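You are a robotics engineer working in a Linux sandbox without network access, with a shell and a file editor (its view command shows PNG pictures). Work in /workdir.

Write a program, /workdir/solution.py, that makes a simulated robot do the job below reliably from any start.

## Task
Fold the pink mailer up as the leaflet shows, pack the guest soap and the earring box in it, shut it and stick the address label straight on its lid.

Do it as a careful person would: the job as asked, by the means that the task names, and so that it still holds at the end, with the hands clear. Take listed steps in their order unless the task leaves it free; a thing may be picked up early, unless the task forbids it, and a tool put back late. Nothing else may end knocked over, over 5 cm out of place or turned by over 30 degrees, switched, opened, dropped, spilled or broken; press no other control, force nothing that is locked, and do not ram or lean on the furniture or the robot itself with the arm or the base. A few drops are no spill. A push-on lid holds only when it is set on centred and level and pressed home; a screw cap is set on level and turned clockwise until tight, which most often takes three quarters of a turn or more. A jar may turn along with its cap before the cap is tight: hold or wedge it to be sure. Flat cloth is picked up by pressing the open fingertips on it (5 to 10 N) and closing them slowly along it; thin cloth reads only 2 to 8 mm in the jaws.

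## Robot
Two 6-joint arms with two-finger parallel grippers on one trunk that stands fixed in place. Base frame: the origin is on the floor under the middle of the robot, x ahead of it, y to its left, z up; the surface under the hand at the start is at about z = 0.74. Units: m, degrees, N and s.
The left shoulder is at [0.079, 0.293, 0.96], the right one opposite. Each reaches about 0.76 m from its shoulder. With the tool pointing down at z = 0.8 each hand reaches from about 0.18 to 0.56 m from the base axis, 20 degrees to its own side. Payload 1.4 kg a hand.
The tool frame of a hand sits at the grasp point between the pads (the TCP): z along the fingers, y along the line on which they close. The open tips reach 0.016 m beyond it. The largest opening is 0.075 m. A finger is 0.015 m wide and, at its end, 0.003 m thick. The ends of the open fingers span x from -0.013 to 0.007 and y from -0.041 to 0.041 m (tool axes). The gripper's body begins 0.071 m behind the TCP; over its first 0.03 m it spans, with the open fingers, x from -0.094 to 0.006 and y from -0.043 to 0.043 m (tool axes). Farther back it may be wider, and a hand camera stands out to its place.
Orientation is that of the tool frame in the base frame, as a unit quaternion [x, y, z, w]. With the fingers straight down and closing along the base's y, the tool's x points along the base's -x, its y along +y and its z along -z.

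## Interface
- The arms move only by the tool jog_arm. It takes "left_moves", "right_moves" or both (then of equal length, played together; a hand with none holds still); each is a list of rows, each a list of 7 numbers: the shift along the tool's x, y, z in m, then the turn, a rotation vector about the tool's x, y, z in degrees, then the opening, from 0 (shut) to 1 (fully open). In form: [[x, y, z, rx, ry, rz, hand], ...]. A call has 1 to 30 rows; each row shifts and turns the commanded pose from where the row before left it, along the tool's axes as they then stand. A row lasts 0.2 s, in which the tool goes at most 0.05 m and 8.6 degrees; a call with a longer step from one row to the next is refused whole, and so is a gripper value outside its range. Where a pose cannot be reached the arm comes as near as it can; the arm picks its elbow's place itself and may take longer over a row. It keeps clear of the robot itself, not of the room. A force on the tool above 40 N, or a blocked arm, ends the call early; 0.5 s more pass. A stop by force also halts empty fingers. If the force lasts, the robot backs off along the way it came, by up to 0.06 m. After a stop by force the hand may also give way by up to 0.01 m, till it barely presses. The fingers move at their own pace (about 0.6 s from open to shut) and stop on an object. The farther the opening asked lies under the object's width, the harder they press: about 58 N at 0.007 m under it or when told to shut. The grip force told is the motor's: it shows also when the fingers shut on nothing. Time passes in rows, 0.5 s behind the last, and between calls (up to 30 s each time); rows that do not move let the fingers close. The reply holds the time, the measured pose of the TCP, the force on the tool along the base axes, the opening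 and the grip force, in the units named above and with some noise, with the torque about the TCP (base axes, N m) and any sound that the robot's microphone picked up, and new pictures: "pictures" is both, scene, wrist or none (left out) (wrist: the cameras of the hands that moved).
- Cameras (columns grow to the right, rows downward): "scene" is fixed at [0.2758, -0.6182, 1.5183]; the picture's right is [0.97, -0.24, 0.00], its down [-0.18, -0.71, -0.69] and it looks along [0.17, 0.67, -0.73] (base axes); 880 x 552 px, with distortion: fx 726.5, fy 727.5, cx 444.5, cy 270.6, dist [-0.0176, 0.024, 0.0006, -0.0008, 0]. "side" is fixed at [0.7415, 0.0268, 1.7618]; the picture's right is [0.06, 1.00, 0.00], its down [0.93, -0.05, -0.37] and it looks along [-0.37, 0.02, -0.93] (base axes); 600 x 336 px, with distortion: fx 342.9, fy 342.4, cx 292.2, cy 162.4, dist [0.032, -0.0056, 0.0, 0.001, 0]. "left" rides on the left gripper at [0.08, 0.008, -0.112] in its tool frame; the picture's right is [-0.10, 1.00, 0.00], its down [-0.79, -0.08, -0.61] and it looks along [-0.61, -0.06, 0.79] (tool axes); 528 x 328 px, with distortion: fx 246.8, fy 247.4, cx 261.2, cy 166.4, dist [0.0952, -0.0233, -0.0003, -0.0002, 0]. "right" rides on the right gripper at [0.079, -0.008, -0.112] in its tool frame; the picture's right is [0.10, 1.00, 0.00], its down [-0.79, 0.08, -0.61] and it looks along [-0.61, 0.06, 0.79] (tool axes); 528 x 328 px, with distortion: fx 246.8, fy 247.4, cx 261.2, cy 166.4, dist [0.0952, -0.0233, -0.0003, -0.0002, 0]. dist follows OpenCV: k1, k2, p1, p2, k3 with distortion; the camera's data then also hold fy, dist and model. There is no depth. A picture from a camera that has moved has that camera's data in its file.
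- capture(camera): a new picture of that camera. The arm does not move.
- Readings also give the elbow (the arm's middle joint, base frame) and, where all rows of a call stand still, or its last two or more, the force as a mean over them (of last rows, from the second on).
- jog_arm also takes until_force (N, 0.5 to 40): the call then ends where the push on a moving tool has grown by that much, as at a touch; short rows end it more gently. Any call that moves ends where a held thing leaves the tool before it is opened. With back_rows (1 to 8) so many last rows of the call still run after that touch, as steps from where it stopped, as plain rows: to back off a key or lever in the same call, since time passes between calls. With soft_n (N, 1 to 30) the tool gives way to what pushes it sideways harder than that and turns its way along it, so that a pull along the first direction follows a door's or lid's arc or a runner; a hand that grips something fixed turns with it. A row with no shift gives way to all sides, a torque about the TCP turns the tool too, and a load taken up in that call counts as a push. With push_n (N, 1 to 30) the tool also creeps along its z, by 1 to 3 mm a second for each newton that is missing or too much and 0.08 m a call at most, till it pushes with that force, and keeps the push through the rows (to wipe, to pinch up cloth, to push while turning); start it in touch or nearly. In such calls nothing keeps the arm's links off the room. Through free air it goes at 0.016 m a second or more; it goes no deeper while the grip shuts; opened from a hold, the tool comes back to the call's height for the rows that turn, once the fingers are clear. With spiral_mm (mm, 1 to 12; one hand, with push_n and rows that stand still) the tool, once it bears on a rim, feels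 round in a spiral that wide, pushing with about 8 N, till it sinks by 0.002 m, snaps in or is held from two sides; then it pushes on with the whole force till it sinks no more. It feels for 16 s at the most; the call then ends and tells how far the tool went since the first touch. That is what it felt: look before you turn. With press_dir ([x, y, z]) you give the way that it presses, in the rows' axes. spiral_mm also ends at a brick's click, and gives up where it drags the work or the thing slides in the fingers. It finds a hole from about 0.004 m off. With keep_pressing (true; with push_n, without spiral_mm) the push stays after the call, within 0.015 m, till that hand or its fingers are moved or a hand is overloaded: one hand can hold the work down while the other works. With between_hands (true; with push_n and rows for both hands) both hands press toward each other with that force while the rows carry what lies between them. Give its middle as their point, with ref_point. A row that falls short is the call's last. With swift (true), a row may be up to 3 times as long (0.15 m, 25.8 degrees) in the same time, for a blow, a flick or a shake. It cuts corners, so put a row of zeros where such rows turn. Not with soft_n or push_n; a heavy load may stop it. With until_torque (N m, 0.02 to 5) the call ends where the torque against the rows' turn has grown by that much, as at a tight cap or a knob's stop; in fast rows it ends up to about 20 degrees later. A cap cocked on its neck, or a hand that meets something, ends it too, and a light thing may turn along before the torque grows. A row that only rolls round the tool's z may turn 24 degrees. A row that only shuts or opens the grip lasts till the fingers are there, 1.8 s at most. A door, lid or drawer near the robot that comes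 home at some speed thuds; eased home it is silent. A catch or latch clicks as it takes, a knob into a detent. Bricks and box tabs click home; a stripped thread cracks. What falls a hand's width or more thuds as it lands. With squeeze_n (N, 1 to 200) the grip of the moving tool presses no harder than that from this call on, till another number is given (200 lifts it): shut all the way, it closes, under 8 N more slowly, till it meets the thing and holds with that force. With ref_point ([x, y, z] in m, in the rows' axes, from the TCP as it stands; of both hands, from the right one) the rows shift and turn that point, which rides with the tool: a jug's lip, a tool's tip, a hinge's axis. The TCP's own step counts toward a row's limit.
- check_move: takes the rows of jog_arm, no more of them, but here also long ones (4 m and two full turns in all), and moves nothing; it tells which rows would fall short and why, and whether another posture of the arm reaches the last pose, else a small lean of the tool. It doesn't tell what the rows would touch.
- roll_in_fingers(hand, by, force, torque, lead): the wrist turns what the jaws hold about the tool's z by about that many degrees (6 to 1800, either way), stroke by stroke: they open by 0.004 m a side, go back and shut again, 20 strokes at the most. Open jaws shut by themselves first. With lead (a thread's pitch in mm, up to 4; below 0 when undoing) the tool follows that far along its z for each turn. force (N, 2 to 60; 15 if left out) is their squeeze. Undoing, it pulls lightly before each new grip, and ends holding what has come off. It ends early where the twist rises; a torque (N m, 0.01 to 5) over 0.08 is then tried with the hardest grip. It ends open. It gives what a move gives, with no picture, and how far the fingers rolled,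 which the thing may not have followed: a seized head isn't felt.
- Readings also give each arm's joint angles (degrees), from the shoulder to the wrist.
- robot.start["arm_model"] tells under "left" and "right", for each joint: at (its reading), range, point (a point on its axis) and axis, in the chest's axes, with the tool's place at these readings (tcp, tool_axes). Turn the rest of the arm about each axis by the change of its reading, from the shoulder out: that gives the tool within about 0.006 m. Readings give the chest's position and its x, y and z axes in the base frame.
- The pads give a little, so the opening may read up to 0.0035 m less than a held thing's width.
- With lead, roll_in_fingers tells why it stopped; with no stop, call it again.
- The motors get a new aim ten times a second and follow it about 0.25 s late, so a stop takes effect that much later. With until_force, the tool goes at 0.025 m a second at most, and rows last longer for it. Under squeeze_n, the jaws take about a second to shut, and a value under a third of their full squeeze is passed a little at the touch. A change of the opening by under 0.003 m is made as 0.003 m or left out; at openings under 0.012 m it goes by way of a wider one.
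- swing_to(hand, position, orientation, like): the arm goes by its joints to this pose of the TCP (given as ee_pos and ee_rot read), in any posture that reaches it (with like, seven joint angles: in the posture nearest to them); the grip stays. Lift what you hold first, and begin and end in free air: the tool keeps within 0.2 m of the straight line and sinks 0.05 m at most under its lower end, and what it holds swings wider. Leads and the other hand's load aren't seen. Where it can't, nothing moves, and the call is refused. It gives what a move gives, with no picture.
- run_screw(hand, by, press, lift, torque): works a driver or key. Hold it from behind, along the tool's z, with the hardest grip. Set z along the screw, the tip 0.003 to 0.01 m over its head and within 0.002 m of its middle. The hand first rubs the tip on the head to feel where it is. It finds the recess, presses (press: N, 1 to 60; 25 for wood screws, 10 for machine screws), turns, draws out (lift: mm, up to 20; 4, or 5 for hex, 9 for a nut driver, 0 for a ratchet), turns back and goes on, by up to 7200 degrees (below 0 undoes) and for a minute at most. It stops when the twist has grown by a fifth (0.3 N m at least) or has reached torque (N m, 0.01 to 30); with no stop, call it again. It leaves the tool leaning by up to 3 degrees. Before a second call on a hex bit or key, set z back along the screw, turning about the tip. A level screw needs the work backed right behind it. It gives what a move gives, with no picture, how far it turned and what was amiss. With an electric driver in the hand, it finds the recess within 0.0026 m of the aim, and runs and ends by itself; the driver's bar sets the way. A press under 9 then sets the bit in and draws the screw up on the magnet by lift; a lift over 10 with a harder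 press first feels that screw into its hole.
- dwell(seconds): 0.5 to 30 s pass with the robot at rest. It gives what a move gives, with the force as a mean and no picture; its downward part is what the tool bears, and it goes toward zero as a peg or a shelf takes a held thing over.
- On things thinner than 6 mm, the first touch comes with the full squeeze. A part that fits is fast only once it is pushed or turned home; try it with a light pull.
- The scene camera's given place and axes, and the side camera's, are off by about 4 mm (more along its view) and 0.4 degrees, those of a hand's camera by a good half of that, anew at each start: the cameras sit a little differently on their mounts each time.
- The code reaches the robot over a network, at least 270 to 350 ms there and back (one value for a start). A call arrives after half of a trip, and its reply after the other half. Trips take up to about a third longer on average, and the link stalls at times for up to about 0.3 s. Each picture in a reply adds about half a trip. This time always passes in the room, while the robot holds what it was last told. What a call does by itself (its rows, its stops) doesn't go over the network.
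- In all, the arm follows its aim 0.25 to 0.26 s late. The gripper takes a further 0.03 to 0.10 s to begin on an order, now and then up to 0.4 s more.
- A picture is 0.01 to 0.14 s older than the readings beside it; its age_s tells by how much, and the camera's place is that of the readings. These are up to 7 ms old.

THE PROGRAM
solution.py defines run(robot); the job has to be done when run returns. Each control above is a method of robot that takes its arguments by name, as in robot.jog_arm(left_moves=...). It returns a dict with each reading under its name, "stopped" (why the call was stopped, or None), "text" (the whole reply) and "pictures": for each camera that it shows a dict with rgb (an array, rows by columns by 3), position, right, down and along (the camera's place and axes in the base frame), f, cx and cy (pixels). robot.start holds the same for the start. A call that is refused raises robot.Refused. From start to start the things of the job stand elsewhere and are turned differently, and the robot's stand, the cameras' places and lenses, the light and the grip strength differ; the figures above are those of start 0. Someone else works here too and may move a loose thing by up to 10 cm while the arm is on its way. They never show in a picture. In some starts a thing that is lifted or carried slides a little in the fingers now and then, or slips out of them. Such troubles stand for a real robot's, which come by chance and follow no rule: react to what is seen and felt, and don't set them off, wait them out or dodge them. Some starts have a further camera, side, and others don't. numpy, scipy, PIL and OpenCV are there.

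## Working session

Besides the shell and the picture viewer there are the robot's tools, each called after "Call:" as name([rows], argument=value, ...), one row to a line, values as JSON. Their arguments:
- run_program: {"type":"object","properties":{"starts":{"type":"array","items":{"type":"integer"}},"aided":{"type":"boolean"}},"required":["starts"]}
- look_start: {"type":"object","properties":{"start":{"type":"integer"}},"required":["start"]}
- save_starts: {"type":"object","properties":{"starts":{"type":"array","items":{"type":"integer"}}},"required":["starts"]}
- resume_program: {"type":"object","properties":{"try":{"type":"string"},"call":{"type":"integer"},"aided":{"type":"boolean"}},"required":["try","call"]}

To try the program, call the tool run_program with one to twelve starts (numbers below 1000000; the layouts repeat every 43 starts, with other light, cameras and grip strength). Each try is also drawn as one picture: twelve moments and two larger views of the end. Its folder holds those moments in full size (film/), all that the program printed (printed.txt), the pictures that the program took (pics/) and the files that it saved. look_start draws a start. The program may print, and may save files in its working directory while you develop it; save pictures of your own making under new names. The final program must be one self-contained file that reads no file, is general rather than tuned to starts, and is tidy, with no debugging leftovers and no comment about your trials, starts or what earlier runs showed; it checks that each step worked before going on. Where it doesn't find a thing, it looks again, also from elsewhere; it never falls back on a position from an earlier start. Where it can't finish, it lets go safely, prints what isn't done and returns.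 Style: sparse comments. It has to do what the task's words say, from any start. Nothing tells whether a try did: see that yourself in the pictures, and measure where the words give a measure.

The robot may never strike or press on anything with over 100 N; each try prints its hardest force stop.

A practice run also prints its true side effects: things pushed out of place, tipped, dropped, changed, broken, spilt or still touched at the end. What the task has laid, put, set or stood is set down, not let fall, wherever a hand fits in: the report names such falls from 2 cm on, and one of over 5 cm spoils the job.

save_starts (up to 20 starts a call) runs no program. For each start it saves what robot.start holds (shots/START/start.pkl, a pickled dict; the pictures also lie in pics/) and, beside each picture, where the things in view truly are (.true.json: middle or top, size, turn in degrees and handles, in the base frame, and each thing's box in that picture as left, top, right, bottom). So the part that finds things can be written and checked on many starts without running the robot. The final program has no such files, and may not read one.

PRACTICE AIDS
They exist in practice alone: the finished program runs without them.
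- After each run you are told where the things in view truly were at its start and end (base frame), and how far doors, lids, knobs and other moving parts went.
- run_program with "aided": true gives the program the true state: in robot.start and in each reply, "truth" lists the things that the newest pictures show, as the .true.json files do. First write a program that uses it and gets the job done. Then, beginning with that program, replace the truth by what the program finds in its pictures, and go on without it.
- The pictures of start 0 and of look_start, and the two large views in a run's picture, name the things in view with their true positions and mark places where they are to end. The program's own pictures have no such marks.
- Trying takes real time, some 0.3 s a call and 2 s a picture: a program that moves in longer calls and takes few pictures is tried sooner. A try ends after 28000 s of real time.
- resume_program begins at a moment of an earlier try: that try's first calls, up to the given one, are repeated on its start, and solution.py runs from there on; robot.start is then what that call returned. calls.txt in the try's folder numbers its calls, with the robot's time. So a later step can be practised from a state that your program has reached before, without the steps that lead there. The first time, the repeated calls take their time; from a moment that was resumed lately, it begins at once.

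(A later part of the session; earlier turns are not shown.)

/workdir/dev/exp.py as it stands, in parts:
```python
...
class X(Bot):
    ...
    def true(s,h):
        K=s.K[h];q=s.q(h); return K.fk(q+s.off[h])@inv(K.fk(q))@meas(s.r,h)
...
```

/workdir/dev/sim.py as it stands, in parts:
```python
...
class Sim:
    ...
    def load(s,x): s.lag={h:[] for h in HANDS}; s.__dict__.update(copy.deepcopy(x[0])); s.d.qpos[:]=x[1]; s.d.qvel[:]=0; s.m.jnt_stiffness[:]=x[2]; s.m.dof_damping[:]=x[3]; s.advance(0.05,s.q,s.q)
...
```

```bash
cd /workdir; for s in 172 182; do tail -32 runs/057_start$s/log.txt | cut -c1-260 | sed -E 's/ (LBE|LFE|RBE|RFE|LI|RI|LT|RT|LW|RW|LWg|RWg)=[-0-9]+//g'; done
```

```text
269 889s take_label:1247 r[271.6  58.3  78.3] F[ 1 -3  3] w24.0 M(-2,-1,-0) B=91 F=89 L=91 T=88
270 890s take_label:1248 r[272.   59.4  77.3] F[ 0 -2  3] w24.0 M(-2,-1,-0) B=91 F=89 L=91 T=88
271 893s take_label:1250 r[271.5  59.8  77.9] F[ 1 -5  4] w0.0 M(-2,-1,-0) label(233,61,78,29,t0) B=91 F=89 L=91 T=88
272 895s take_label:1251 r[274.6  57.   81.8] F[ -3   8 -14] w0.0 M(-2,-1,-0) label(233,57,79,28,t0) feeder(210,101,37,28,t0) B=91 F=89 L=91 T=88
273 897s take_label:1252 r[277.2  51.1  92.7] F[ -2   6 -18] w0.0 M(-2,-1,-0) label(236,52,87,27,t5) feeder(215,94,42,27,t5) B=91 F=89 L=91 T=88
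274 900s lay_label:1257 r[ 50.3 -25.1 119.8] F[-1 -1  2] w0.0 M(-2,-1,-0) label(14,-14,105,3,t30) B=91 F=89 L=91 T=88
275 903s watch:234 l[-176.4  -85.2  195.1] F[ 0 -4 -2] w0.0 r[ 49.9 -24.8 120.9] F[ 0 -1  2] w0.0 M(-2,-1,-0) label(14,-13,106,4,t30) B=91 F=89 L=91 T=88
   see 0.70 0.0s [ 1  3 -1] RT:81/93 RI:99/86
276 906s lay_label:1260 r[ 51.  -25.8  85.7] F[ 1 -1  2] w0.0 M(-2,-3,0) label(15,-11,76,1,t22) B=91 F=89 L=91 T=88
277 908s lay_label:1261 r[ 50.8 -24.4  71.6] F[ 2 -2  3] w0.0 M(-2,-3,0) label(14,-7,69,1,t6) B=91 F=89 L=91 T=88
   ~~~~~~^^^
  File "/workdir/dev/first.py", line 98, in script
    try: getattr(j,n)()
         ~~~~~~~~~~~~^^
  File "/workdir/dev/job.py", line 1299, in label
    self.until(lambda: self.laid and self.label_fit(), self.apply_label, creases=["lid"])
    ~~~~~~~~~~^^^^^^^^^^^^^^^^^^^^^^^^^^^^^^^^^^^^^^^^^^^^^^^^^^^^^^^^^^^^^^^^^^^^^^^^^^^
  File "/workdir/dev/job.py", line 1112, in until
    step(*args)
    ~~~~^^^^^^^
  File "/workdir/dev/job.py", line 1293, in apply_label
    self.lay_label(lay)
    ~~~~~~~~~~~~~~^^^^^
  File "/workdir/dev/job.py", line 1263, in lay_label
    pin = Stroke(self, "left", axes, frame=F).arrive(spot + 40 * Z, 120)
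          ~~~~~~^^^^^^^^^^^^^^^^^^^^^^^^^^^^^
  File "/workdir/dev/job.py", line 32, in __init__
    self.finger = np.sign(np.round(R[:, 1] @ side, 3))
                                   ~^^^^^^
TypeError: 'NoneType' object is not subscriptable

wall 1274
277 904s take_label:1247 r[498.4 -28.8  75.9] F[-2 -4  3] w24.0 M(-7,1,1) F=89 L=91 T=88
278 906s take_label:1248 r[503.8 -26.5  77.4] F[-3 -2  3] w24.0 M(-7,1,1) F=89 L=91 T=88
279 908s take_label:1250 r[503.9 -26.9  75.9] F[ 1 -1  2] w0.0 M(-7,1,1) label(466,-25,78,27,t0) F=89 L=91 T=88
280 910s take_label:1251 r[504.2 -29.2  80.1] F[  0   4 -16] w0.0 M(-7,1,1) label(465,-27,79,27,t0) feeder(443,18,38,27,t0) F=89 L=91 T=88
281 912s take_label:1252 r[505.2 -28.   98.9] F[ -2   4 -17] w0.0 M(-7,1,1) label(467,-25,94,26,t9) feeder(448,14,46,26,t9) B=91 F=89 L=91 T=88
282 916s lay_label:1257 r[ 48.1 -22.9 117.5] F[ 1 -1  2] w0.0 M(-7,1,1) label(19,-11,102,5,t31) B=91 F=89 L=91 T=88
283 920s watch:234 l[-183.   -73.   197.6] F[0 1 1] w0.0 r[ 48.1 -22.7 118. ] F[ 0 -2  3] w0.0 M(-7,1,1) label(19,-11,103,5,t31) B=91 F=89 L=91 T=88
   see 0.79 0.0s [-3  0  0] RT:81/93 RI:99/86
284 922s lay_label:1260 r[ 48.8 -22.8  83.5] F[ 2 -2  3] w0.0 M(-4,-1,1) label(20,-8,75,1,t20) B=91 F=89 L=91 T=88
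285 924s lay_label:1261 r[ 48.1 -21.9  67.8] F[-1 -1  1] w0.0 M(-4,-1,1) box(28,3,12,-180,t0) label(19,-7,66,1,t2) B=91 F=89 L=91 T=89
   ~~~~~~^^^
  File "/workdir/dev/first.py", line 98, in script
    try: getattr(j,n)()
         ~~~~~~~~~~~~^^
  File "/workdir/dev/job.py", line 1299, in label
    self.until(lambda: self.laid and self.label_fit(), self.apply_label, creases=["lid"])
    ~~~~~~~~~~^^^^^^^^^^^^^^^^^^^^^^^^^^^^^^^^^^^^^^^^^^^^^^^^^^^^^^^^^^^^^^^^^^^^^^^^^^^
  File "/workdir/dev/job.py", line 1112, in until
    step(*args)
    ~~~~^^^^^^^
  File "/workdir/dev/job.py", line 1293, in apply_label
    self.lay_label(lay)
    ~~~~~~~~~~~~~~^^^^^
  File "/workdir/dev/job.py", line 1263, in lay_label
    pin = Stroke(self, "left", axes, frame=F).arrive(spot + 40 * Z, 120)
          ~~~~~~^^^^^^^^^^^^^^^^^^^^^^^^^^^^^
  File "/workdir/dev/job.py", line 32, in __init__
    self.finger = np.sign(np.round(R[:, 1] @ side, 3))
                                   ~^^^^^^
TypeError: 'NoneType' object is not subscriptable

wall 1351
```

```bash
cd /workdir; sed -n 1,470p dev/core.py
```

```text
import itertools
import re

import cv2
import numpy as np
from scipy.ndimage import grey_erosion, map_coordinates
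from scipy.spatial.transform import Rotation

# Lengths are in mm and angles in degrees. The mailer's frame has its origin on the table under
# the middle of the base, X to the right and Y toward the lid.
HANDS = ("left", "right")
OTHER = {"left": "right", "right": "left"}
SIDE = {"left": -1, "right": 1}
TABLE = 740.0
X, Y, Z = np.eye(3)
OPEN = 75.0
CARD = 3.0
NEAR, FAR = 170, 760


class Trouble(Exception):
    pass


class Unreachable(Trouble):
    pass


class Blocked(Trouble):
    pass


def vec(*v):
    return np.array(v, float)


def unit(v):
    return np.asarray(v, float) / np.linalg.norm(v)


def sin(a):
    return np.sin(np.radians(a))


def cos(a):
    return np.cos(np.radians(a))


def wrap(a, period=360.0):
    return (a + period / 2) % period - period / 2


def rot(v):
    return cv2.Rodrigues(np.radians(np.asarray(v, float)))[0]


def rotvec(R):
    return np.degrees(cv2.Rodrigues(R)[0].ravel())


def pose(p=(0, 0, 0), R=None):
    T = np.eye(4)
    T[:3, 3] = p
    if R is not None:
        T[:3, :3] = R
    return T


def inv(T):
    return pose(-T[:3, :3].T @ T[:3, 3], T[:3, :3].T)


def at(T, P):
    return np.asarray(P, float) @ T[:3, :3].T + T[:3, 3]


def about(point, v):
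    R = rot(v)
    return pose(point - R @ point, R)


def nudge(x):
    return pose(x[:3], rot(x[3:]))


def offset(T):
    return np.r_[T[:3, 3], rotvec(T[:3, :3])]


def blend(A, B, s):
    R = A[:3, :3] @ rot(s * rotvec(A[:3, :3].T @ B[:3, :3]))
    return pose(A[:3, 3] + s * (B[:3, 3] - A[:3, 3]), R)


def flat_pose(x, y, yaw):
    return pose((x, y, TABLE), rot((0, 0, yaw)))


def yaw_of(T):
    return np.degrees(np.arctan2(T[1, 0], T[0, 0]))


def climb(score, P, steps, turn):
    """Shifts and turns a pose on the table, in ever smaller steps, while its score rises."""
    for step in steps:
        moves = [np.eye(4)] + [nudge(sign * step * e) for e in np.diag(vec(1, 1, 0, 0, 0, turn))[[0, 1, 5]] for sign in (1, -1)]
        for _ in range(6):
            best = np.argmax([score(P @ move) for move in moves])
            P = P @ moves[best]
            if not best:
                break
    return P


def carried(T):
    """Turns a small shift and turn in T's frame into the same motion in T's parent frame."""
    R = T[:3, :3]
    A = np.zeros((6, 6))
    A[:3, :3] = A[3:, 3:] = R
    A[:3, 3:] = np.cross(T[:3, 3], R.T).T * np.pi / 180
    return A


# ---------------------------------------------------------------- the blank

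def make_panels():
    def mirrored(half):
        return half + [(-x, y) for x, y in half[::-1] if x]

    def strip(a, b, ya, yb):
        return [(a, -ya), (b, -yb), (b, yb), (a, ya)]

    panels = {
        "base": (None, (0, 51.5), -X, strip(-93.3, 93.3, 51.5, 51.5)),
        "front": ("base", (0, -51.5), -X, mirrored(
            [(0, -102), (7, -105), (10, -112), (90, -112), (90, -51.5)])),
        "back": (None, (0, 51.5), X, mirrored([(90, 51.5), (90, 112.4)])),
        "lid": ("back", (0, 112.4), X, mirrored([(82.1, 112.4), (82.1, 212.1)])),
        "tuck": ("lid", (0, 212.1), X, mirrored([(79, 212.1), (79, 250), (74, 262), (62, 267)])),
    }
    ear = [(90, 54), (135, 54), (139, 58), (139, 94), (114, 109), (90, 110)]
    wing = [(82.1, 113), (100, 118), (120, 133), (135, 158), (135, 188), (82.1, 205)]
    for hand, s in SIDE.items():
        for name, parent, x, shape in (
                ("front ear", "front", 90, [(a, -b) for a, b in ear[::-1]]),
                ("back ear", "back", 90, ear),
                ("wing", "lid", 82.1, wing),
                ("wall", "base", 93.3, strip(93.3, 154.3, 52, 52)),
                ("top", hand + " wall", 154.3, strip(154.3, 161.1, 50, 50)),
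                ("inner", hand + " top", 161.1, strip(161.1, 221, 48, 46))):
            panels[f"{hand} {name}"] = (parent, (s * x, 0), -s * Y, [(s * a, b) for a, b in shape[::s]])
    return panels


PANELS = make_panels()


def panel_poses(angles):
    """Each panel's pose. The angles of base and back wall count from the table, the others from their parent."""
    T = {}
    for name, (parent, point, axis, _) in PANELS.items():
        T[name] = T.get(parent, np.eye(4)) @ about(vec(*point, CARD / 2), axis * angles.get(name, 0.0))
    return T


def panel_rim(shape, step=4.0, trim=3.0):
    P = np.c_[shape, np.full(len(shape), CARD)]
    rim = []
    for a, b in zip(P, np.roll(P, -1, 0)):
        t = unit(b - a)
        rim += [(a + t * s, t, np.cross(t, Z)) for s in np.arange(trim, np.linalg.norm(b - a) - trim + 1, step)]
    return np.array(rim)


def blank_outline():
    shapes = [np.array(panel[3], np.float32) for panel in PANELS.values()]
    rim, owner = [], []
    for name, panel in PANELS.items():
        for point in panel_rim(panel[3]):
            if all(cv2.pointPolygonTest(s, tuple((point[0] + 5 * point[2])[:2]), False) < 0 for s in shapes):
                rim.append(point)
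                owner.append(name)
    return np.array(rim), np.array(owner)


def make_atlas():
    atlas = np.full((600, 600), -1, np.int8)
    for k, panel in enumerate(PANELS.values()):
        cv2.fillPoly(atlas, [np.round(np.array(panel[3]) + 299.5).astype(np.int32)], k)
    return atlas


def lineage(name):
    return [name] + lineage(PANELS[name][0]) if name else []


OUTLINE, OWNER = blank_outline()
NAMES = list(PANELS)
ATLAS = make_atlas()
RIMS = [panel_rim(panel[3], 8, 4) for panel in PANELS.values()]
RIM, RIM_PANEL = np.concatenate(RIMS), np.repeat(range(len(RIMS)), [len(rim) for rim in RIMS])
SWINGS = np.array([[hinge in lineage(name) for hinge in NAMES] for name in NAMES])
ROOTS = [NAMES.index("base"), NAMES.index("back")]
HINGES = np.array([(vec(*point, CARD / 2), axis) for _, point, axis, _ in PANELS.values()])


def panel_frames(M, angles):
    return M @ np.array(list(panel_poses(angles).values()))


def eyes(frames):
    """The camera's place in each panel's frame, and the height of the face that it sees."""
    eye = -np.einsum("...ji,...j->...i", frames[..., :3, :3], frames[..., :3, 3])
    return eye, CARD * (eye[..., 2] > CARD / 2)


def depths(frames, panels, rays):
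    """How far along each of a camera's rays each panel lies."""
    eye, face = (a.astype(np.float32) for a in eyes(frames))
    d = frames[..., :3, :3].swapaxes(-1, -2).astype(np.float32) @ rays.T.astype(np.float32)
    s = (face - eye[..., 2])[..., None] / (d[..., 2, :] + 1e-9)
    x, y = (np.clip(s * d[..., i, :] + (eye[..., i, None] + 300), 0, 599).astype(np.int32) for i in (0, 1))
    return np.where((ATLAS[y, x] == np.reshape(panels, (-1, 1))) & (s > 0), s, np.inf)


def first_hit(frames, rays):
    """The panel that each ray meets first, or -1."""
    s = depths(frames, range(len(frames)), rays)
    return np.where(np.isfinite(s.min(0)), s.argmin(0), -1)


# Silhouette of an open finger (tool frame): its outer edge, then the far edge of its inner face.
FINGER_EDGES = ([(7, 55.3, -38), (7, 49.3, -24), (7, 43.9, -10), (7, 41.7, 4), (7, 40.5, 10)],
                [(-7.8, 37.5, 12), (-18.2, 37.5, 0), (-27, 37.5, -14), (-37.5, 37.5, -30)])
FINGER_END = (5.4, 38.7, 16)
TIP = vec(-1, 0, 16)
CARD_TINT = vec(5.32, 5.04, 5.07)


# ---------------------------------------------------------------- pictures

class View:
    """A picture, with its colours taken relative to the flat card's (tint)."""

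    def __init__(self, picture, tint=CARD_TINT):
        self.rgb = np.ascontiguousarray(picture["rgb"])
        axes = np.stack([picture["right"], picture["down"], picture["along"]], 1)
        self.T = pose(1000 * np.asarray(picture["position"]), Rotation.from_matrix(axes).as_matrix())
        self.focal = vec(picture["f"], picture.get("fy", picture["f"]))
        self.centre = vec(picture["cx"], picture["cy"])
        self.dist = list(picture.get("dist", [0.0] * 5))
        self.log = np.log(cv2.GaussianBlur(self.rgb.astype(np.float32), (0, 0), 0.7) + 12) - np.float32(tint)
        self.light, green, blue = cv2.split(self.log)
        self.red, self.pink = self.light - green, blue - green
        self.magenta = self.red + 0.55 * self.pink + 0.15
        self.card = np.where(self.rgb[..., 0] > 247, np.maximum(self.magenta, self.pink + 0.12), self.magenta)
        self.shown = np.clip(np.maximum((self.light + 0.85) / 0.2, self.card / 0.05 - 0.6), 0, 1) * (self.rgb[..., 1] < 244)

    def colour(self, kind):
        """A picture that is above zero where it shows that kind of thing."""
        if kind == "card":
            return self.card
        if kind == "wood":
            return np.minimum(0.09 - abs(self.red + 0.12), -0.23 - self.pink)
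        white = np.minimum(self.pink + 0.19, self.red + 0.42)
        if kind == "paper":
            return np.minimum(white, self.light + 0.75)
        if kind == "earring box":
            image = np.minimum(-0.33 - self.magenta, self.pink + 0.27)
        elif kind == "guest soap":
            image = np.minimum(np.maximum(-0.455 - self.pink, -0.245 - self.magenta), -0.22 - self.pink)
        else:
            image = np.minimum(np.minimum(white, -0.06 - self.magenta), self.light + 0.45)
        return cv2.morphologyEx(image, cv2.MORPH_CLOSE, np.ones((7, 7), np.uint8))

    def marks(self, kind):
        """+1 on that kind of thing, -1 on anything else, 0 where it is too dark or bright to tell."""
        return np.where(self.colour(kind) > 0, 1, -self.shown).astype(np.float32)

    def pixels(self, P):
        """Projects points given in the camera's frame."""
        z = np.maximum(P[..., 2], 1e-3)
        x, y = P[..., 0] / z, P[..., 1] / z
        k1, k2, p1, p2, k3 = self.dist
        r2 = np.minimum(x * x + y * y, 2.2)
        g = 1 + r2 * (k1 + r2 * (k2 + r2 * k3))
        u = np.stack([x * g + 2 * p1 * x * y + p2 * (r2 + 2 * x * x),
                      y * g + 2 * p2 * x * y + p1 * (r2 + 2 * y * y)], -1)
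        return np.clip(u * self.focal + self.centre, -1e4, 1e4)

    def project(self, P):
        return self.pixels(at(inv(self.T), P))

    def sample(self, image, u):
        return map_coordinates(image, [u[..., 1], u[..., 0]], order=1, cval=np.nan)

    def from_above(self, image, grid):
        u = self.project(grid).astype(np.float32)
        return cv2.remap(image, u[..., 0], u[..., 1], cv2.INTER_LINEAR, borderValue=(np.nan,) * 4)

    def edges(self, T, rim, reach, image, shown):
        """Seeks where the image drops across each rim point (place, tangent, outward). T leads to the camera's frame."""
        Q = at(T, rim[:, 0])
        u = self.pixels(Q)
        n = (self.pixels(at(T, rim[:, 0] + rim[:, 1])) - u)[:, ::-1] * (1, -1)
        n *= np.sign(((self.pixels(at(T, rim[:, 0] + rim[:, 2])) - u) * n).sum(1))[:, None]
        n /= np.linalg.norm(n, axis=1)[:, None] + 1e-9
        s = np.arange(-reach - 2, reach + 2.01, 0.5)
        line = u[:, None] + n[:, None] * s[:, None]
        level, shown = self.sample(image, line), self.sample(shown, line)
        drop = np.nan_to_num((level[:, :-8] - level[:, 8:]) * np.minimum(shown[:, :-8], shown[:, 8:]))
        peak = drop.max(1)
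        near = abs(np.arange(drop.shape[1]) - drop.argmax(1)[:, None]) < 7
        w = np.clip(drop - 0.6 * peak[:, None], 0, None) * near
        miss = w @ s[4:-4] / (w.sum(1) + 1e-9)
        slope = np.stack([((self.pixels(at(nudge(e * 0.05), Q)) - u) * n).sum(1) / 0.05 for e in np.eye(6)], 1)
        return miss, slope, (peak > 0.15) & (abs(miss) < reach - 0.6)

    def fit(self, T, rim, reaches, spread, fingers=False):
        """Refines T. Returns it, its information matrix in the camera's frame and the points that agree."""
        image, shown = self.card, self.shown
        if fingers:
            image, shown = -0.62 * np.exp(np.minimum(self.log.mean(2), -0.1)), np.ones_like(shown)
        prior, T0 = np.diag(1 / np.asarray(spread, float) ** 2), T
        for reach in reaches:
            miss, slope, found = self.edges(T, rim, reach, image, shown)
            gone = offset(T @ inv(T0))
            x = np.zeros(6)
            for _ in range(6):
                w = found / (1 + ((miss - slope @ x) / max(reach / 5, 0.5)) ** 2) / max(reach / 4, 1) ** 2
                info = slope.T @ (slope * w[:, None])
                x = np.linalg.solve(info + prior, slope.T @ (w * miss) - prior @ gone)
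            T = nudge(x) @ T
        return T, info, found & (abs(miss - slope @ x) < 1.2)


def trial_angles(name):
    if name in ("base", "back", "lid"):
        return np.arange(-12 * (name == "lid"), 36 if name == "base" else 97, 4)
    return np.arange(-49 * ("front ear" in name), 120, 7)


class Sight:
    """A picture prepared for following the mailer. Its camera may be off by spread (mm, degrees)."""

    def __init__(self, view, spread):
        self.view, self.T, self.spread = view, view.T, np.repeat(spread, 3)
        self.near = view.T[2, 3] < TABLE + 500
        outer = (view.red - view.pink + 0.12 * view.light) / 0.15
        self.layers = cv2.merge([np.clip(view.card / 0.12, -1, 1), outer, view.light / 0.3, view.shown])
        cell = 6
        coarse = cv2.blur(self.layers, (3, 3))[cell // 2::cell, cell // 2::cell]
        u = np.stack(np.meshgrid(*(np.arange(n) * cell + cell // 2 for n in coarse.shape[1::-1])), -1)
        rays = cv2.undistortPoints(((u - view.centre) / view.focal).reshape(-1, 1, 2), np.eye(3), np.array(view.dist))[:, 0]
        card, _, _, shown = coarse.reshape(-1, 4).T
        self.rays, self.card = np.c_[rays, np.ones(len(rays))][shown > 0.8], card[shown > 0.8]

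    def covered(self, frames):
        return first_hit(inv(self.T) @ frames, self.rays) >= 0

    def edges(self, frames, reach):
        """For the rim points in view: which, where, the way across the edge, its miss (px) and a weight."""
        frames = inv(self.T) @ frames
        F = frames[RIM_PANEL]
        rim = RIM.copy()
        rim[:, 0, 2] = eyes(frames)[1][RIM_PANEL]
        Q, along, outward = (rim @ F[:, :3, :3].swapaxes(1, 2)).swapaxes(0, 1)
        Q = Q + F[:, :3, 3]
        across = np.cross(along, Q)
        across /= np.linalg.norm(across, axis=1)[:, None]
        slant = (across * outward).sum(1)
        across *= np.sign(slant)[:, None]
        u = self.view.pixels(Q)
        k = np.flatnonzero((abs(slant) > 0.2) & (Q[:, 2] > 40) & (abs(u - self.view.centre) < self.view.centre - 3).all(1))
        inside, outside = first_hit(frames, np.r_[Q[k] - 2 * outward[k], Q[k] + 5 * across[k]]).reshape(2, -1)
        alike = (outside >= 0) & ((frames[outside, :3, 2] * F[k, :3, 2]).sum(1) > 0.85)
        keep = (inside == RIM_PANEL[k]) & ~alike
        k, free = k[keep], outside[keep] < 0
        if not len(k):
            return k, Q[k], Q[k], np.zeros(0), np.zeros(0), 0
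        Q, u = Q[k], u[k]
        scale = np.linalg.norm(Q, axis=1)[:, None] / self.view.focal[0]
        s = np.arange(-reach - 2.0, reach + 2.1)
        line = (u[:, None] + (self.view.pixels(Q + across[k] * scale) - u)[:, None] * s[:, None]).astype(np.float32)
        profile = cv2.remap(self.layers, line[..., 0], line[..., 1], cv2.INTER_LINEAR)
        inner, outer = (profile[:, :-4] + profile[:, 1:-3]) / 2, (profile[:, 3:-1] + profile[:, 4:]) / 2
        step = inner - outer
        strength = np.maximum(step[..., 0] / 1.5, ~free[:, None] * np.tanh(np.hypot(step[..., 1], step[..., 2])) * 0.8)
        strength *= (inner[..., 0] > 0) * np.minimum(inner[..., 3], outer[..., 3])
        s = s[2:-2]
        best = (strength * (1 - 0.4 * abs(s) / reach)).argmax(1)
        peak = strength[np.arange(len(k)), best]
        w = np.clip(strength - 0.6 * peak[:, None], 0, None) * (abs(s - s[best, None]) < 3)
        miss = w @ s / (w.sum(1) + 1e-9)
        weight = np.clip(2.5 * peak - 0.6, 0, 1) * (abs(miss) < reach - 0.5)
        return k, Q, across[k] / scale, miss, weight, profile[..., 3].min(1).sum()


class Tracker:
    """Fits the mailer's place and the angles of its creases, of which only the loose ones give much, to pictures."""

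    def __init__(self, sights, M, angles, loose):
        self.sights, self.M, self.M0 = sights, M, M
        self.angles = np.array([angles[name] for name in NAMES], float)
        self.expected = self.angles.copy()
        self.leeway = np.array([8 if name in loose else 1.2 for name in NAMES])
        for sight in sights:
            sight.T = sight.view.T

    def frames(self):
        return panel_frames(self.M, dict(zip(NAMES, self.angles)))

    def hinges(self, frames):
        points, axes = (frames[:, :3, :3] @ HINGES.swapaxes(1, 2)).transpose(2, 0, 1)
        return points + frames[:, :3, 3], axes

    def refine(self, reaches):
        n = 3 + len(NAMES)
        sigma = np.concatenate([(12, 12, 4), self.leeway] + [sight.spread for sight in self.sights])
        for reach in reaches:
            frames, rows, misses, weights = self.frames(), [], [], []
            points, axes = self.hinges(frames)
            for i, sight in enumerate(self.sights):
                k, Q, g, miss, weight, _ = sight.edges(frames, reach)
                P, G = at(sight.T, Q), g @ sight.T[:3, :3].T
                J = np.zeros((len(k), len(sigma)))
                J[:, :2] = G @ self.M[:3, :2]
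                J[:, 2] = np.radians(np.cross(P - self.M[:3, 3], G)[:, 2])
                J[:, 3:n] = np.radians(np.cross(P, G) @ axes.T - G @ np.cross(axes, points).T) * SWINGS[RIM_PANEL[k]]
                J[:, n + 6 * i:n + 6 * i + 6] = -np.c_[g, np.radians(np.cross(Q, g))]
                noise = np.sqrt(0.5 + 0.6 * (g * g).sum(1) + (reach / 6) ** 2)
                rows.append(J / noise[:, None])
                misses.append(miss / noise)
                weights.append(weight)
            J, miss, weight = map(np.concatenate, (rows, misses, weights))
            gone = np.concatenate([offset(inv(self.M0) @ self.M)[[0, 1, 5]], self.angles - self.expected]
                                  + [offset(inv(sight.view.T) @ sight.T) for sight in self.sights])
            x = np.zeros(len(sigma))
            for width in (4, 3, 2, 1.5, 1.2, 1.2):
                w = weight / (1 + ((miss - J @ x) / width) ** 2) ** 2 / 3
                H = J.T @ (J * w[:, None]) + np.diag(sigma ** -2)
                x = np.linalg.solve(H, J.T @ (w * miss) - gone / sigma ** 2)
            self.M = self.M @ nudge(vec(x[0], x[1], 0, 0, 0, x[2]))
            self.angles += x[3:n]
            self.angles[ROOTS] = np.maximum(self.angles[ROOTS], 0)
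            for sight, shift in zip(self.sights, x[n:].reshape(-1, 6)):
                sight.T = sight.T @ nudge(shift)
        self.seen = np.sqrt(np.diag(np.linalg.inv(H)))[3:n] < 4.5

    def score(self, M, angles, edges=True):
        frames, total = panel_frames(M, dict(zip(NAMES, angles))), 0
        for sight in self.sights:
            total += sight.card[sight.covered(frames)].sum()
            if edges:
                *_, miss, weight, shown = sight.edges(frames, 4)
                total += 1.5 * weight @ np.exp(-miss ** 2 / 12) - 0.6 * shown
        return total

    def search(self, starts):
        """Moves the mailer to where it covers most card."""
        cover = lambda M: self.score(M, self.angles, False)
        self.M = self.M0 = max((climb(cover, M, (64, 32, 16, 8), 0.4) for M in starts), key=cover)

    def rethink(self, name):
        """Takes another angle for a crease if it fits clearly better."""
        h = NAMES.index(name)
        values = np.r_[self.angles[h], trial_angles(name)]
        scores = np.array([self.score(self.M, np.where(np.arange(len(NAMES)) == h, a, self.angles)) for a in values])
        best = (scores - 5 * np.minimum(abs(values - values[0]) / 20, 1)).argmax()
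        self.angles[h] = self.expected[h] = values[best]
```

```bash
cd /workdir; sed -n 470,921p dev/core.py
```

```text
        self.angles[h] = self.expected[h] = values[best]
        if best:
            self.leeway[h] = 8
        return best > 0

    def follow(self, unsure):
        """Returns the share of the rim in view that is found on an edge."""
        self.refine((22, 14, 8, 5))
        for _ in range(2):
            changed = [self.rethink(name) for name in NAMES if name in unsure]
            self.refine((12, 8, 5, 3) if any(changed) else (3, 3))
            if not any(changed) or len(changed) < 2:
                break
        self.angles = np.where(self.seen & (self.leeway > 2), self.angles, self.expected)
        found = [sight.edges(self.frames(), 4)[3:] for sight in self.sights if sight.near]
        return min((weight @ np.exp(-miss ** 2 / 12) + 15) / (shown + 25) for miss, weight, shown in found)


def finger_rim():
    rim = []
    for edge, outward in zip(FINGER_EDGES, (Y, -Y)):
        edge = np.array(edge, float)
        for a, b in zip(edge[:-1], edge[1:]):
            rim += [(a + s * (b - a), unit(b - a), outward) for s in (0.2, 0.5, 0.8)]
    rim = np.array(rim + [(FINGER_END, Y, Z)] * 3)
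    return np.concatenate([rim, rim * (1, -1, 1)])


FINGERS = finger_rim()


# ---------------------------------------------------------------- arms

class Arm:
    JOINTS = [0, 1, 3, 4, 5, 6]
    STIFFNESS = vec(270, 400, 300, 17, 14, 9)

    def __init__(self, model, chest):
        pick = lambda key: np.array(model[key], float)[self.JOINTS]
        self.home, self.limits = pick("at"), pick("range")
        self.points = at(chest, 1000 * pick("point"))
        self.axes = np.array([chest[:3, :3] @ unit(a) for a in pick("axis")])
        axes = Rotation.from_matrix(np.array(model["tool_axes"]).T).as_matrix()
        self.tool = chest @ pose(1000 * np.array(model["tcp"]), axes)
        self.error = np.zeros(6)
        self.mount = np.eye(4)

    def chain(self, q):
        T, points, axes = np.eye(4), [], []
        for p, a, turn in zip(self.points, self.axes, q - self.home):
            points.append(at(T, p))
            axes.append(T[:3, :3] @ a)
            T = T @ about(p, a * turn)
        return T @ self.tool, np.array(points), np.array(axes)

    def forward(self, q):
        return self.chain(q)[0]

    def guess(self, T):
        wrist = at(T, (-43, 0, -167))[:2] - self.points[0, :2]
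        heading = np.degrees(np.arctan2(wrist[1], wrist[0]))
        roll = wrap(np.degrees(np.arctan2(-T[1, 0], -T[0, 0])) - heading)
        sense = np.sign(self.axes[0, 2])
        return vec(sense * heading, 35, 80, 50, 90, -sense * np.clip(roll, -110, 110))

    def solve(self, T, near=None):
        for q in ([] if near is None else [near]) + [self.guess(T)]:
            for _ in range(30):
                C, points, axes = self.chain(q)
                e = np.r_[T[:3, 3] - C[:3, 3], 3 * rotvec(T[:3, :3] @ C[:3, :3].T)]
                if e @ e < 0.003:
                    return q
                J = np.c_[np.radians(np.cross(axes, C[:3, 3] - points)), 3 * axes].T
                dq = np.linalg.solve(J.T @ J + 0.002 * np.eye(6), J.T @ e)
                q = np.clip(q + dq * min(1, 25 / abs(dq).max()), self.limits[:, 0] - 6, self.limits[:, 1] + 6)
        raise Unreachable("a pose is out of reach")

    def joints_for(self, T, near=None, margin=0.5):
        """The joint readings at which the tool truly is at T."""
        q = self.solve(T, near) - self.error
        if (q < self.limits[:, 0] + margin).any() or (q > self.limits[:, 1] - margin).any():
            raise Unreachable("a pose lies beyond a joint's range")
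        return q

    def room(self, q):
        """How far the wrist, the gripper and its camera stay from the robot's own base."""
        T, points, _ = self.chain(q)
        parts = np.r_[points[3:], at(T, [(88, 0, -124), (-72, 24, -93), (-72, -24, -93)])]
        beyond = np.maximum(parts[:, [0, 2]] - (180, 863), 0)
        return (np.linalg.norm(beyond, axis=1) - (38, 36, 33, 20, 24, 24)).min()

    def hull(self, q):
        """Balls (centres, radii) that cover the hand and the forearm."""
        T, points, _ = self.chain(q)
        hand = np.array([(-1, 0, 12, 6), (-12, 0, -20, 18), (-18, 0, -55, 28), (-55, 0, -60, 24), (88, 0, -124, 20),
                         (40, 0, -124, 10), (-43, 0, -120, 33), *((x, y, -93, 24) for x in (-16, -72) for y in (-24, 24))])
        links = [a + s * (b - a) for a, b in zip(points[2:], points[3:]) for s in (0.25, 0.5, 0.75, 1)]
        return np.r_[at(T, hand[:, :3]), links], np.r_[hand[:, 3], [37] * len(links)]

    def strain(self, q, force, tip, moment):
        """How far the soft joints' aim has to lead for the tool's tip to exert that force and moment."""
        T, points, axes = self.chain(q + self.error)
        return np.degrees((np.cross(axes, at(T, tip) - points) @ force / 1000 + axes @ moment) / self.STIFFNESS)

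    def truly(self, q, reading):
        return self.forward(q + self.error) @ inv(self.forward(q)) @ reading


class Calibration:
    """Finds each arm's joint errors and camera seat from its pictures of the blank and of its own fingers."""

    def __init__(self, arms):
        self.arms = arms
        self.seat = {h: (np.diag([1 / 2.3 ** 2] * 3 + [1 / 0.3 ** 2] * 3), np.zeros(6)) for h in HANDS}
        self.sights, self.places, self.priors = [], [], []

    def new_place(self, M, spread):
        self.places.append(M)
        self.priors.append((M, 1 / np.asarray(spread, float) ** 2))

    def add_fingers(self, hand, view, reading):
        T0 = inv(view.T) @ reading
        T, info, good = view.fit(T0, FINGERS, (9, 5, 3), [2.3] * 3 + [0.3] * 3, fingers=True)
        if good.sum() > 20:
            H, b = self.seat[hand]
            self.seat[hand] = (H + info / 8, b + info / 8 @ offset(T0 @ inv(T)))

    def add(self, hand, q, given, T, info):
        floor = carried(pose((0, 0, 130)))
        floor = floor @ np.diag([0.6 ** 2] * 3 + [0.2 ** 2] * 3) @ floor.T
        weight = np.linalg.inv(np.linalg.inv(info / 6 + 1e-6 * np.eye(6)) + floor)
        self.sights.append((hand, q, given, T, weight, len(self.places) - 1))

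    def solve(self):
        size = 25 + 3 * len(self.places)
        for turn_no in range(4):
            H, b = np.zeros((size, size)), np.zeros(size)
            for k, hand in enumerate(HANDS):
                arm, (seat, pull) = self.arms[hand], self.seat[hand]
                joints, mount = slice(12 * k, 12 * k + 6), slice(12 * k + 6, 12 * k + 12)
                H[joints, joints] = np.diag(1 / vec(1, 2, 2.5, 3, 3, 3) ** 2)
                b[joints] = -H[joints, joints] @ arm.error
                H[mount, mount] = seat
                b[mount] = pull - seat @ offset(arm.mount)
            H[24, 24] = 1 / 1.5 ** 2
            b[24] = (TABLE - self.places[0][2, 3]) * H[24, 24]
            for i, (M, (M0, weight)) in enumerate(zip(self.places, self.priors)):
                place = slice(25 + 3 * i, 28 + 3 * i)
                H[place, place] = np.diag(weight)
                b[place] = weight * offset(inv(M) @ M0)[[0, 1, 5]]
            self.misfit = []
            for hand, q, given, T, weight, i in self.sights:
                arm, k = self.arms[hand], HANDS.index(hand)
                C = arm.truly(q, given) @ arm.mount
                _, points, axes = arm.chain(q + arm.error)
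                local = carried(inv(C))
                J = np.zeros((6, size))
                J[:, 12 * k:12 * k + 6] = local @ np.c_[np.radians(np.cross(points, axes)), axes].T
                J[:, 12 * k + 6:12 * k + 12] = np.eye(6)
                J[:, [25 + 3 * i, 26 + 3 * i, 27 + 3 * i, 24]] = -carried(inv(C) @ self.places[i])[:, [0, 1, 5, 2]]
                e = offset(inv(C) @ self.places[i] @ inv(T))
                self.misfit.append(e @ weight @ e)
                if turn_no > 1:
                    weight = weight / (1 + self.misfit[-1] / 25)
                H += J.T @ weight @ J
                b += J.T @ weight @ e
            x = np.linalg.solve(H, b)
            for k, hand in enumerate(HANDS):
                self.arms[hand].error = self.arms[hand].error + x[12 * k:12 * k + 6]
                self.arms[hand].mount = self.arms[hand].mount @ nudge(x[12 * k + 6:12 * k + 12])
            for i, (dx, dy, turn) in enumerate(x[25:].reshape(-1, 3)):
                self.places[i] = self.places[i] @ nudge(vec(dx, dy, x[24], 0, 0, turn))
        return self.places[-1]


def table_grid(centre, half, cell, height):
    x = np.arange(-half, half + cell / 2, cell)
    gx, gy = np.meshgrid(centre[0] + x, centre[1] + x)
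    return np.stack([gx, gy, np.full_like(gx, TABLE + height)], -1)


def rectangle(x, y):
    return [(-x, -y), (x, -y), (x, y), (-x, y)]


def evidence(view, kind, grid, height=0):
    """Per cell of the grid, whether a block of that kind and height stands there."""
    marks = view.marks(kind)
    return np.min([np.nan_to_num(view.from_above(marks, grid + z * Z)) for z in {0, height}], 0)


def match(seen, grid, shapes, yaws, border=20):
    """The best score and pose of the shapes on a map of evidence."""
    cell = grid[0, 1, 0] - grid[0, 0, 0]
    half = int((max(np.linalg.norm(shape, axis=1).max() for shape in shapes) + border) / cell) + 1
    padded = np.pad(seen, half).astype(np.float32)
    best = (-np.inf,)
    for yaw in yaws:
        mask = np.zeros((2 * half + 1,) * 2, np.uint8)
        R = rot((0, 0, yaw))[:2, :2]
        for shape in shapes:
            cv2.fillPoly(mask, [np.round(16 * (np.array(shape) @ R.T / cell + half)).astype(np.int32)], 1, shift=4)
        ring = cv2.dilate(mask, np.ones((int(2 * border / cell) | 1,) * 2, np.uint8))
        score = cv2.matchTemplate(padded, 2.0 * mask.astype(np.float32) - ring, cv2.TM_CCORR) / ring.sum()
        j, i = np.unravel_index(score.argmax(), score.shape)
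        if score[j, i] > best[0]:
            best = (score[j, i], flat_pose(*grid[j, i, :2], yaw))
    return best


def find_block(views, kind, size, base, centre, half, yaws=range(0, 180, 10)):
    """The score and pose of a block of that kind and size, standing at height base within half of centre."""
    grid, shape = table_grid(centre, half + 50, 4, base), rectangle(size[0] / 2, size[1] / 2)
    seen = np.array([evidence(view, kind, grid, size[2]) for view in views])
    seen = np.clip((seen + 0.5 * (seen > 0)).sum(0), -1, 1)
    seen[(grid[..., 0] > FAR) | (grid[..., 0] < NEAR)] = -1
    score, P = match(seen, grid, [shape], yaws, 10)
    corners = [(x, y, base + z) for x, y in shape for z in (0, size[2])]
    views = [(view, view.marks(kind)) for view in views if np.nan_to_num(view.sample(view.marks(kind), view.project(at(P, [Z * (base + size[2])])))) > 0]

    def overlap(P):
        total = 0
        for view, marks in views:
            outline = cv2.convexHull(np.round(16 * view.project(at(P, corners))).astype(np.int32))
            total += marks[cv2.fillConvexPoly(np.zeros(marks.shape, np.uint8), outline, 1, shift=4) > 0].sum()
        return total

    return score, climb(overlap, P, (3, 1.5, 0.7), 1.5)


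def table_edge(views):
    """The x of the table's near edge."""
    grid = table_grid((540, 0), 420, 5, 0)[:, :73]
    wood, card = (np.array([evidence(view, kind, grid) for view in views]) for kind in ("wood", "card"))
    votes = (np.where(wood > 0, 1, 0.6 * wood) * (card < 0) - 0.04).sum((0, 1))
    return grid[0, np.cumsum(votes).argmin(), 0]


def match_blank(view, grid, yaws):
    return match(evidence(view, "card", grid), grid, [panel[3] for panel in PANELS.values()], yaws)


# ---------------------------------------------------------------- moving

def facing(point, body):
    """Tool axes with the fingers along point and the gripper's body, opposite its camera, toward body."""
    z = unit(point)
    x = unit(z * (z @ body) - body)
    return np.c_[x, np.cross(z, x), z]


def leaning(*tilts):
    """The fingers' direction: down, tilted by each (direction, angle)."""
    return unit(sum((np.asarray(d) * sin(a) / cos(a) for d, a in tilts), -Z))


def finger_tip(R, side, gap, x=-1.0):
    """The end of the inner face of the finger that lies toward side."""
    return vec(x, np.sign(R[:, 1] @ side) * gap / 2, 16)


def placed(M, p, R, tip=TIP):
    return M @ pose(np.asarray(p, float) - R @ tip, R)


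class Rig:
    def __init__(self, robot):
        self.robot = robot
        self.reply = robot.start
        axes = Rotation.from_matrix(np.array(self.reply["chest axes"]).T).as_matrix()
        chest = pose(1000 * np.array(self.reply["chest position"]), axes)
        self.arms = {h: Arm(self.reply["arm_model"][h], chest) for h in HANDS}
        self.aim = {h: self.reading(h) for h in HANDS}
        self.gap = {h: OPEN for h in HANDS}
        self.adrift = set()
        self.clicks = 0
        self.tints = {}
        self.floor = dict.fromkeys(HANDS, 0.0)

    def reading(self, hand):
        return pose(1000 * np.array(self.reply[hand + "_ee_pos"]),
                    Rotation.from_quat(self.reply[hand + "_ee_rot"]).as_matrix())

    def joints(self, hand):
        return np.array(self.reply[hand + "_joint angles"], float)[Arm.JOINTS]

    def width(self, hand):
        return 1000 * self.reply[hand + "_width"]

    def tool(self, hand):
        return self.arms[hand].truly(self.joints(hand), self.reading(hand))

    def command(self, hand, T, force=(0, 0, 0), tip=TIP, moment=(0, 0, 0)):
        arm = self.arms[hand]
        q = arm.joints_for(T, self.joints(hand))
        lead = arm.strain(q, force, tip, moment)
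        while abs(lead).max() > 0.5 and arm.room(q + lead) < 3:
            lead *= 0.85
        return arm.forward(q + lead)

    def reaches(self, hand, *poses, room=5):
        arm = self.arms[hand]
        try:
            for T in poses:
                q = arm.joints_for(T, margin=3)
                arm.solve(pose(8 * unit(T[:3, 3] - arm.points[1])) @ T, q)
                if arm.room(q) < room or q[2] > 148:
                    return False
        except Unreachable:
            return False
        return True

    def balls(self, hand, T):
        return self.arms[hand].hull(self.arms[hand].joints_for(T))

    def apart(self, left, right):
        """The clearance between the arms with their tools at these poses."""
        (a, ra), (b, rb) = self.balls("left", left), self.balls("right", right)
        return (np.linalg.norm(a[:, None] - b, axis=2) - ra[:, None] - rb).min()

    def eased(self, hand, T, most=40):
        """T, with the fingers leaning away from or toward the shoulder as far as is needed to reach it."""
        tip = at(T, TIP)
        outward = unit((tip - self.arms[hand].points[0]) * (1, 1, 0))
        for lean in sorted(range(-most, most + 1, 4), key=lambda a: abs(a - 1)):
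            leant = about(tip, np.cross(outward, Z) * lean) @ T
            if self.reaches(hand, leant):
                return leant
        raise Unreachable("a place is out of reach")

    def play(self, paths, gaps=None, rest=0, pictures="none", **options):
        """Runs rows of commanded poses. Returns False if a held thing left the fingers on the way."""
        gaps = gaps or {}
        paths = {h: list(paths.get(h) or [self.aim[h]]) for h in HANDS if h in paths or h in gaps}
        count = max(len(p) for p in [*paths.values(), *map(np.atleast_1d, gaps.values())]) + rest
        pad = lambda items: list(items) + [items[-1]] * (count - len(items))
        paths = {h: pad(p) for h, p in paths.items()}
        gaps = {h: pad(np.atleast_1d(gaps.get(h, self.gap[h]))) for h in paths}
        done, kept = 0, True
        while done < count:
            part, rows = {}, {}
            for h, path in paths.items():
                part[h] = [self.aim[h]]
                for T in path[done:done + 30]:
                    d = offset(inv(part[h][-1]) @ T)
                    share = min(1, 49 / (np.linalg.norm(d[:3]) + 1e-9), 8.5 / (np.linalg.norm(d[3:]) + 1e-9))
                    part[h].append(part[h][-1] @ nudge(share * d))
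                steps = [offset(inv(a) @ b) / (1000, 1000, 1000, 1, 1, 1) for a, b in zip(part[h], part[h][1:])]
                rows[h + "_moves"] = [[*map(float, s), float(np.clip(g / OPEN, 0, 1))]
                                      for s, g in zip(steps, gaps[h][done:])]
            row = min(count - done, 30)
            self.reply = self.robot.jog_arm(**rows, pictures=pictures if done + row == count else "none", **options)
            self.clicks += "click" in str(self.reply.get("heard", ""))
            why = self.reply["stopped"] or "".join(str(v) for k, v in self.reply.items() if "out of reach" in k)
            named = re.search(r"row (\d+)", why)
            row = min(row, int(named.group(1))) if named else row
            done += row
            for h in paths:
                self.gap[h] = gaps[h][done - 1]
                self.aim[h] = self.reading(h) if why else part[h][row]
            if why:
                self.adrift |= set(HANDS)
                kept = False
                if "left the tool" not in why:
                    raise Blocked(why)
        return kept

    def settle(self):
        """After a stop the commanded pose is known only roughly; a swing in free air sets it anew."""
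        for hand in sorted(self.adrift):
            T = self.aim[hand]
            try:
                self.reply = self.robot.swing_to(
                    hand=hand, position=list(T[:3, 3] / 1000), like=list(self.reply[hand + "_joint angles"]),
                    orientation=list(Rotation.from_matrix(T[:3, :3]).as_quat()))
            except self.robot.Refused:
                continue
            self.adrift.discard(hand)

    def line(self, hand, commands, step=35.0, turn=8.0, start=None):
        path, last = [], self.aim[hand] if start is None else start
        for T in commands:
            d = offset(inv(last) @ T)
            n = max(1, int(np.ceil(max(np.linalg.norm(d[:3]) / step, np.linalg.norm(d[3:]) / turn) - 1e-6)))
            path += [blend(last, T, (i + 1) / n) for i in range(n)]
            last = T
        return path

    def route(self, hand, poses, step=35.0, turn=8.0, start=None):
        return self.line(hand, [self.command(hand, T) for T in poses], step, turn, start)

    def move(self, hand, poses, gap=None, step=35.0, **options):
        return self.play({hand: self.route(hand, poses, step)}, None if gap is None else {hand: gap}, **options)

    def swing(self, hand, T, start=None):
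        """Rows to T on which the tool goes straight and the wrist rolls the way that its range allows."""
        arm = self.arms[hand]
        start = self.aim[hand] if start is None else start
        a, b = arm.solve(start, self.joints(hand)), arm.joints_for(T)
        end = arm.forward(b)
        for n in range(1, 80):
            d = offset(inv(start) @ end)
            if n < max(np.linalg.norm(d[:3]) / 45, np.linalg.norm(d[3:]) / 8.3):
                continue
            path = [start] + [arm.forward(a + (b - a) * (i + 1) / n) for i in range(n)]
            for i, P in enumerate(path[1:]):
                P[2, 3] = max(P[2, 3], start[2, 3] + (end[2, 3] - start[2, 3]) * (i + 1) / n - 3)
            steps = np.array([offset(inv(p) @ q) for p, q in zip(path, path[1:])])
            if np.linalg.norm(steps[:, :3], axis=1).max() < 48 and np.linalg.norm(steps[:, 3:], axis=1).max() < 8.5:
                return path[1:]
        raise Unreachable("no way to a pose")

    def rise(self, hand, height, step=30.0):
        lack = height - at(self.tool(hand), TIP)[2]
        if lack < 8:
            return []
        try:
            return self.route(hand, [self.eased(hand, pose(Z * lack) @ self.tool(hand))], step)
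        except Unreachable:
            return self.line(hand, [pose(Z * lack) @ self.reading(hand)], step)

    def cross(self, hand, T, height, step=30.0, start=None):
        """Rows across at a clear height and down to T."""
        above = self.eased(hand, pose(Z * max(0, height - at(T, TIP)[2])) @ T)
        path = self.swing(hand, above, start)
        return path if np.allclose(above, T) else path + self.route(hand, [T], step, start=path[-1])

    def view(self, camera):
        pictures = self.reply.setdefault("pictures", {})
        if camera not in pictures:
            pictures[camera] = self.robot.capture(camera=camera)["pictures"][camera]
        return View(pictures[camera], self.tints.get(camera, CARD_TINT))

    def balance(self, camera, M):
        """Learns a camera's tint from the blank at M and the table round it."""
        view, colours = self.look(camera), []
        for kind, beyond, shade in (("card", -15, 0), ("wood", 15, vec(-0.04, 0.08, -0.26))):
            u = view.project(at(M, OUTLINE[:, 0] + beyond * OUTLINE[:, 2]))
            u = u[(view.sample(view.colour(kind), u) > 0) & (view.sample(view.rgb[..., 0].astype(float), u) < 238)]
            colours += list(np.stack([view.sample(view.log[..., i], u) for i in range(3)], 1) - shade)
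        if len(colours) > 30:
            self.tints[camera] = self.tints.get(camera, CARD_TINT) + np.median(colours - np.mean(colours, 1)[:, None], 0)

    def look(self, camera):
        """A picture with its camera's true place."""
        view = self.view(camera)
        if camera in HANDS:
            view.T = self.camera(camera, view)
        return view

    def camera(self, hand, view):
        return self.arms[hand].truly(self.joints(hand), view.T) @ self.arms[hand].mount
```

```bash
cd /workdir; python3 - <<'E'
import json,glob
f=glob.glob('/workdir/shots/0/*/*.true.json')+glob.glob('/workdir/shots/0/*.true.json')
for x in f[:4]:
    for t in json.load(open(x)):
        if 'label' in t['name']: print(x[-20:],t)
E
cat dev/pics.py; python3 dev/pics.py 057_start172 268:r 269:r 271:r 272:r 273:r 274:r
```

```text
"pics.py RUN n:cam n:cam ... [s=scale] [w=cols]"
import sys,pickle,numpy as np,cv2
L={e['n']:e for e in pickle.load(open(f'/workdir/runs/{sys.argv[1]}/log.pkl','rb'))}; o=dict(a.split('=') for a in sys.argv[2:] if '=' in a); sc=float(o.get('s',1)); ims=[]
for a in sys.argv[2:]:
    if '=' in a: continue
    n,c=a.split(':'); c={'l':'left','r':'right','s':'scene','d':'side'}[c]; p=L[int(n)]['pictures'].get(c)
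    im=np.zeros((328,528,3),np.uint8) if p is None else np.ascontiguousarray(p['rgb']); im=cv2.resize(im,(int(528*sc),int(328*sc)),interpolation=cv2.INTER_CUBIC if sc>1 else cv2.INTER_AREA); cv2.putText(im,a,(4,14),0,.5,(255,255,0),1); ims.append(im)
W=int(o.get('w',3)); ims+=[ims[0]*0]*(-len(ims)%W); cv2.imwrite('/workdir/out/a.png',np.vstack([np.hstack(ims[i:i+W]) for i in range(0,len(ims),W)])[...,::-1])Traceback (most recent call last):
  File "<stdin>", line 5, in <module>
TypeError: string indices must be integers, not 'str'
```

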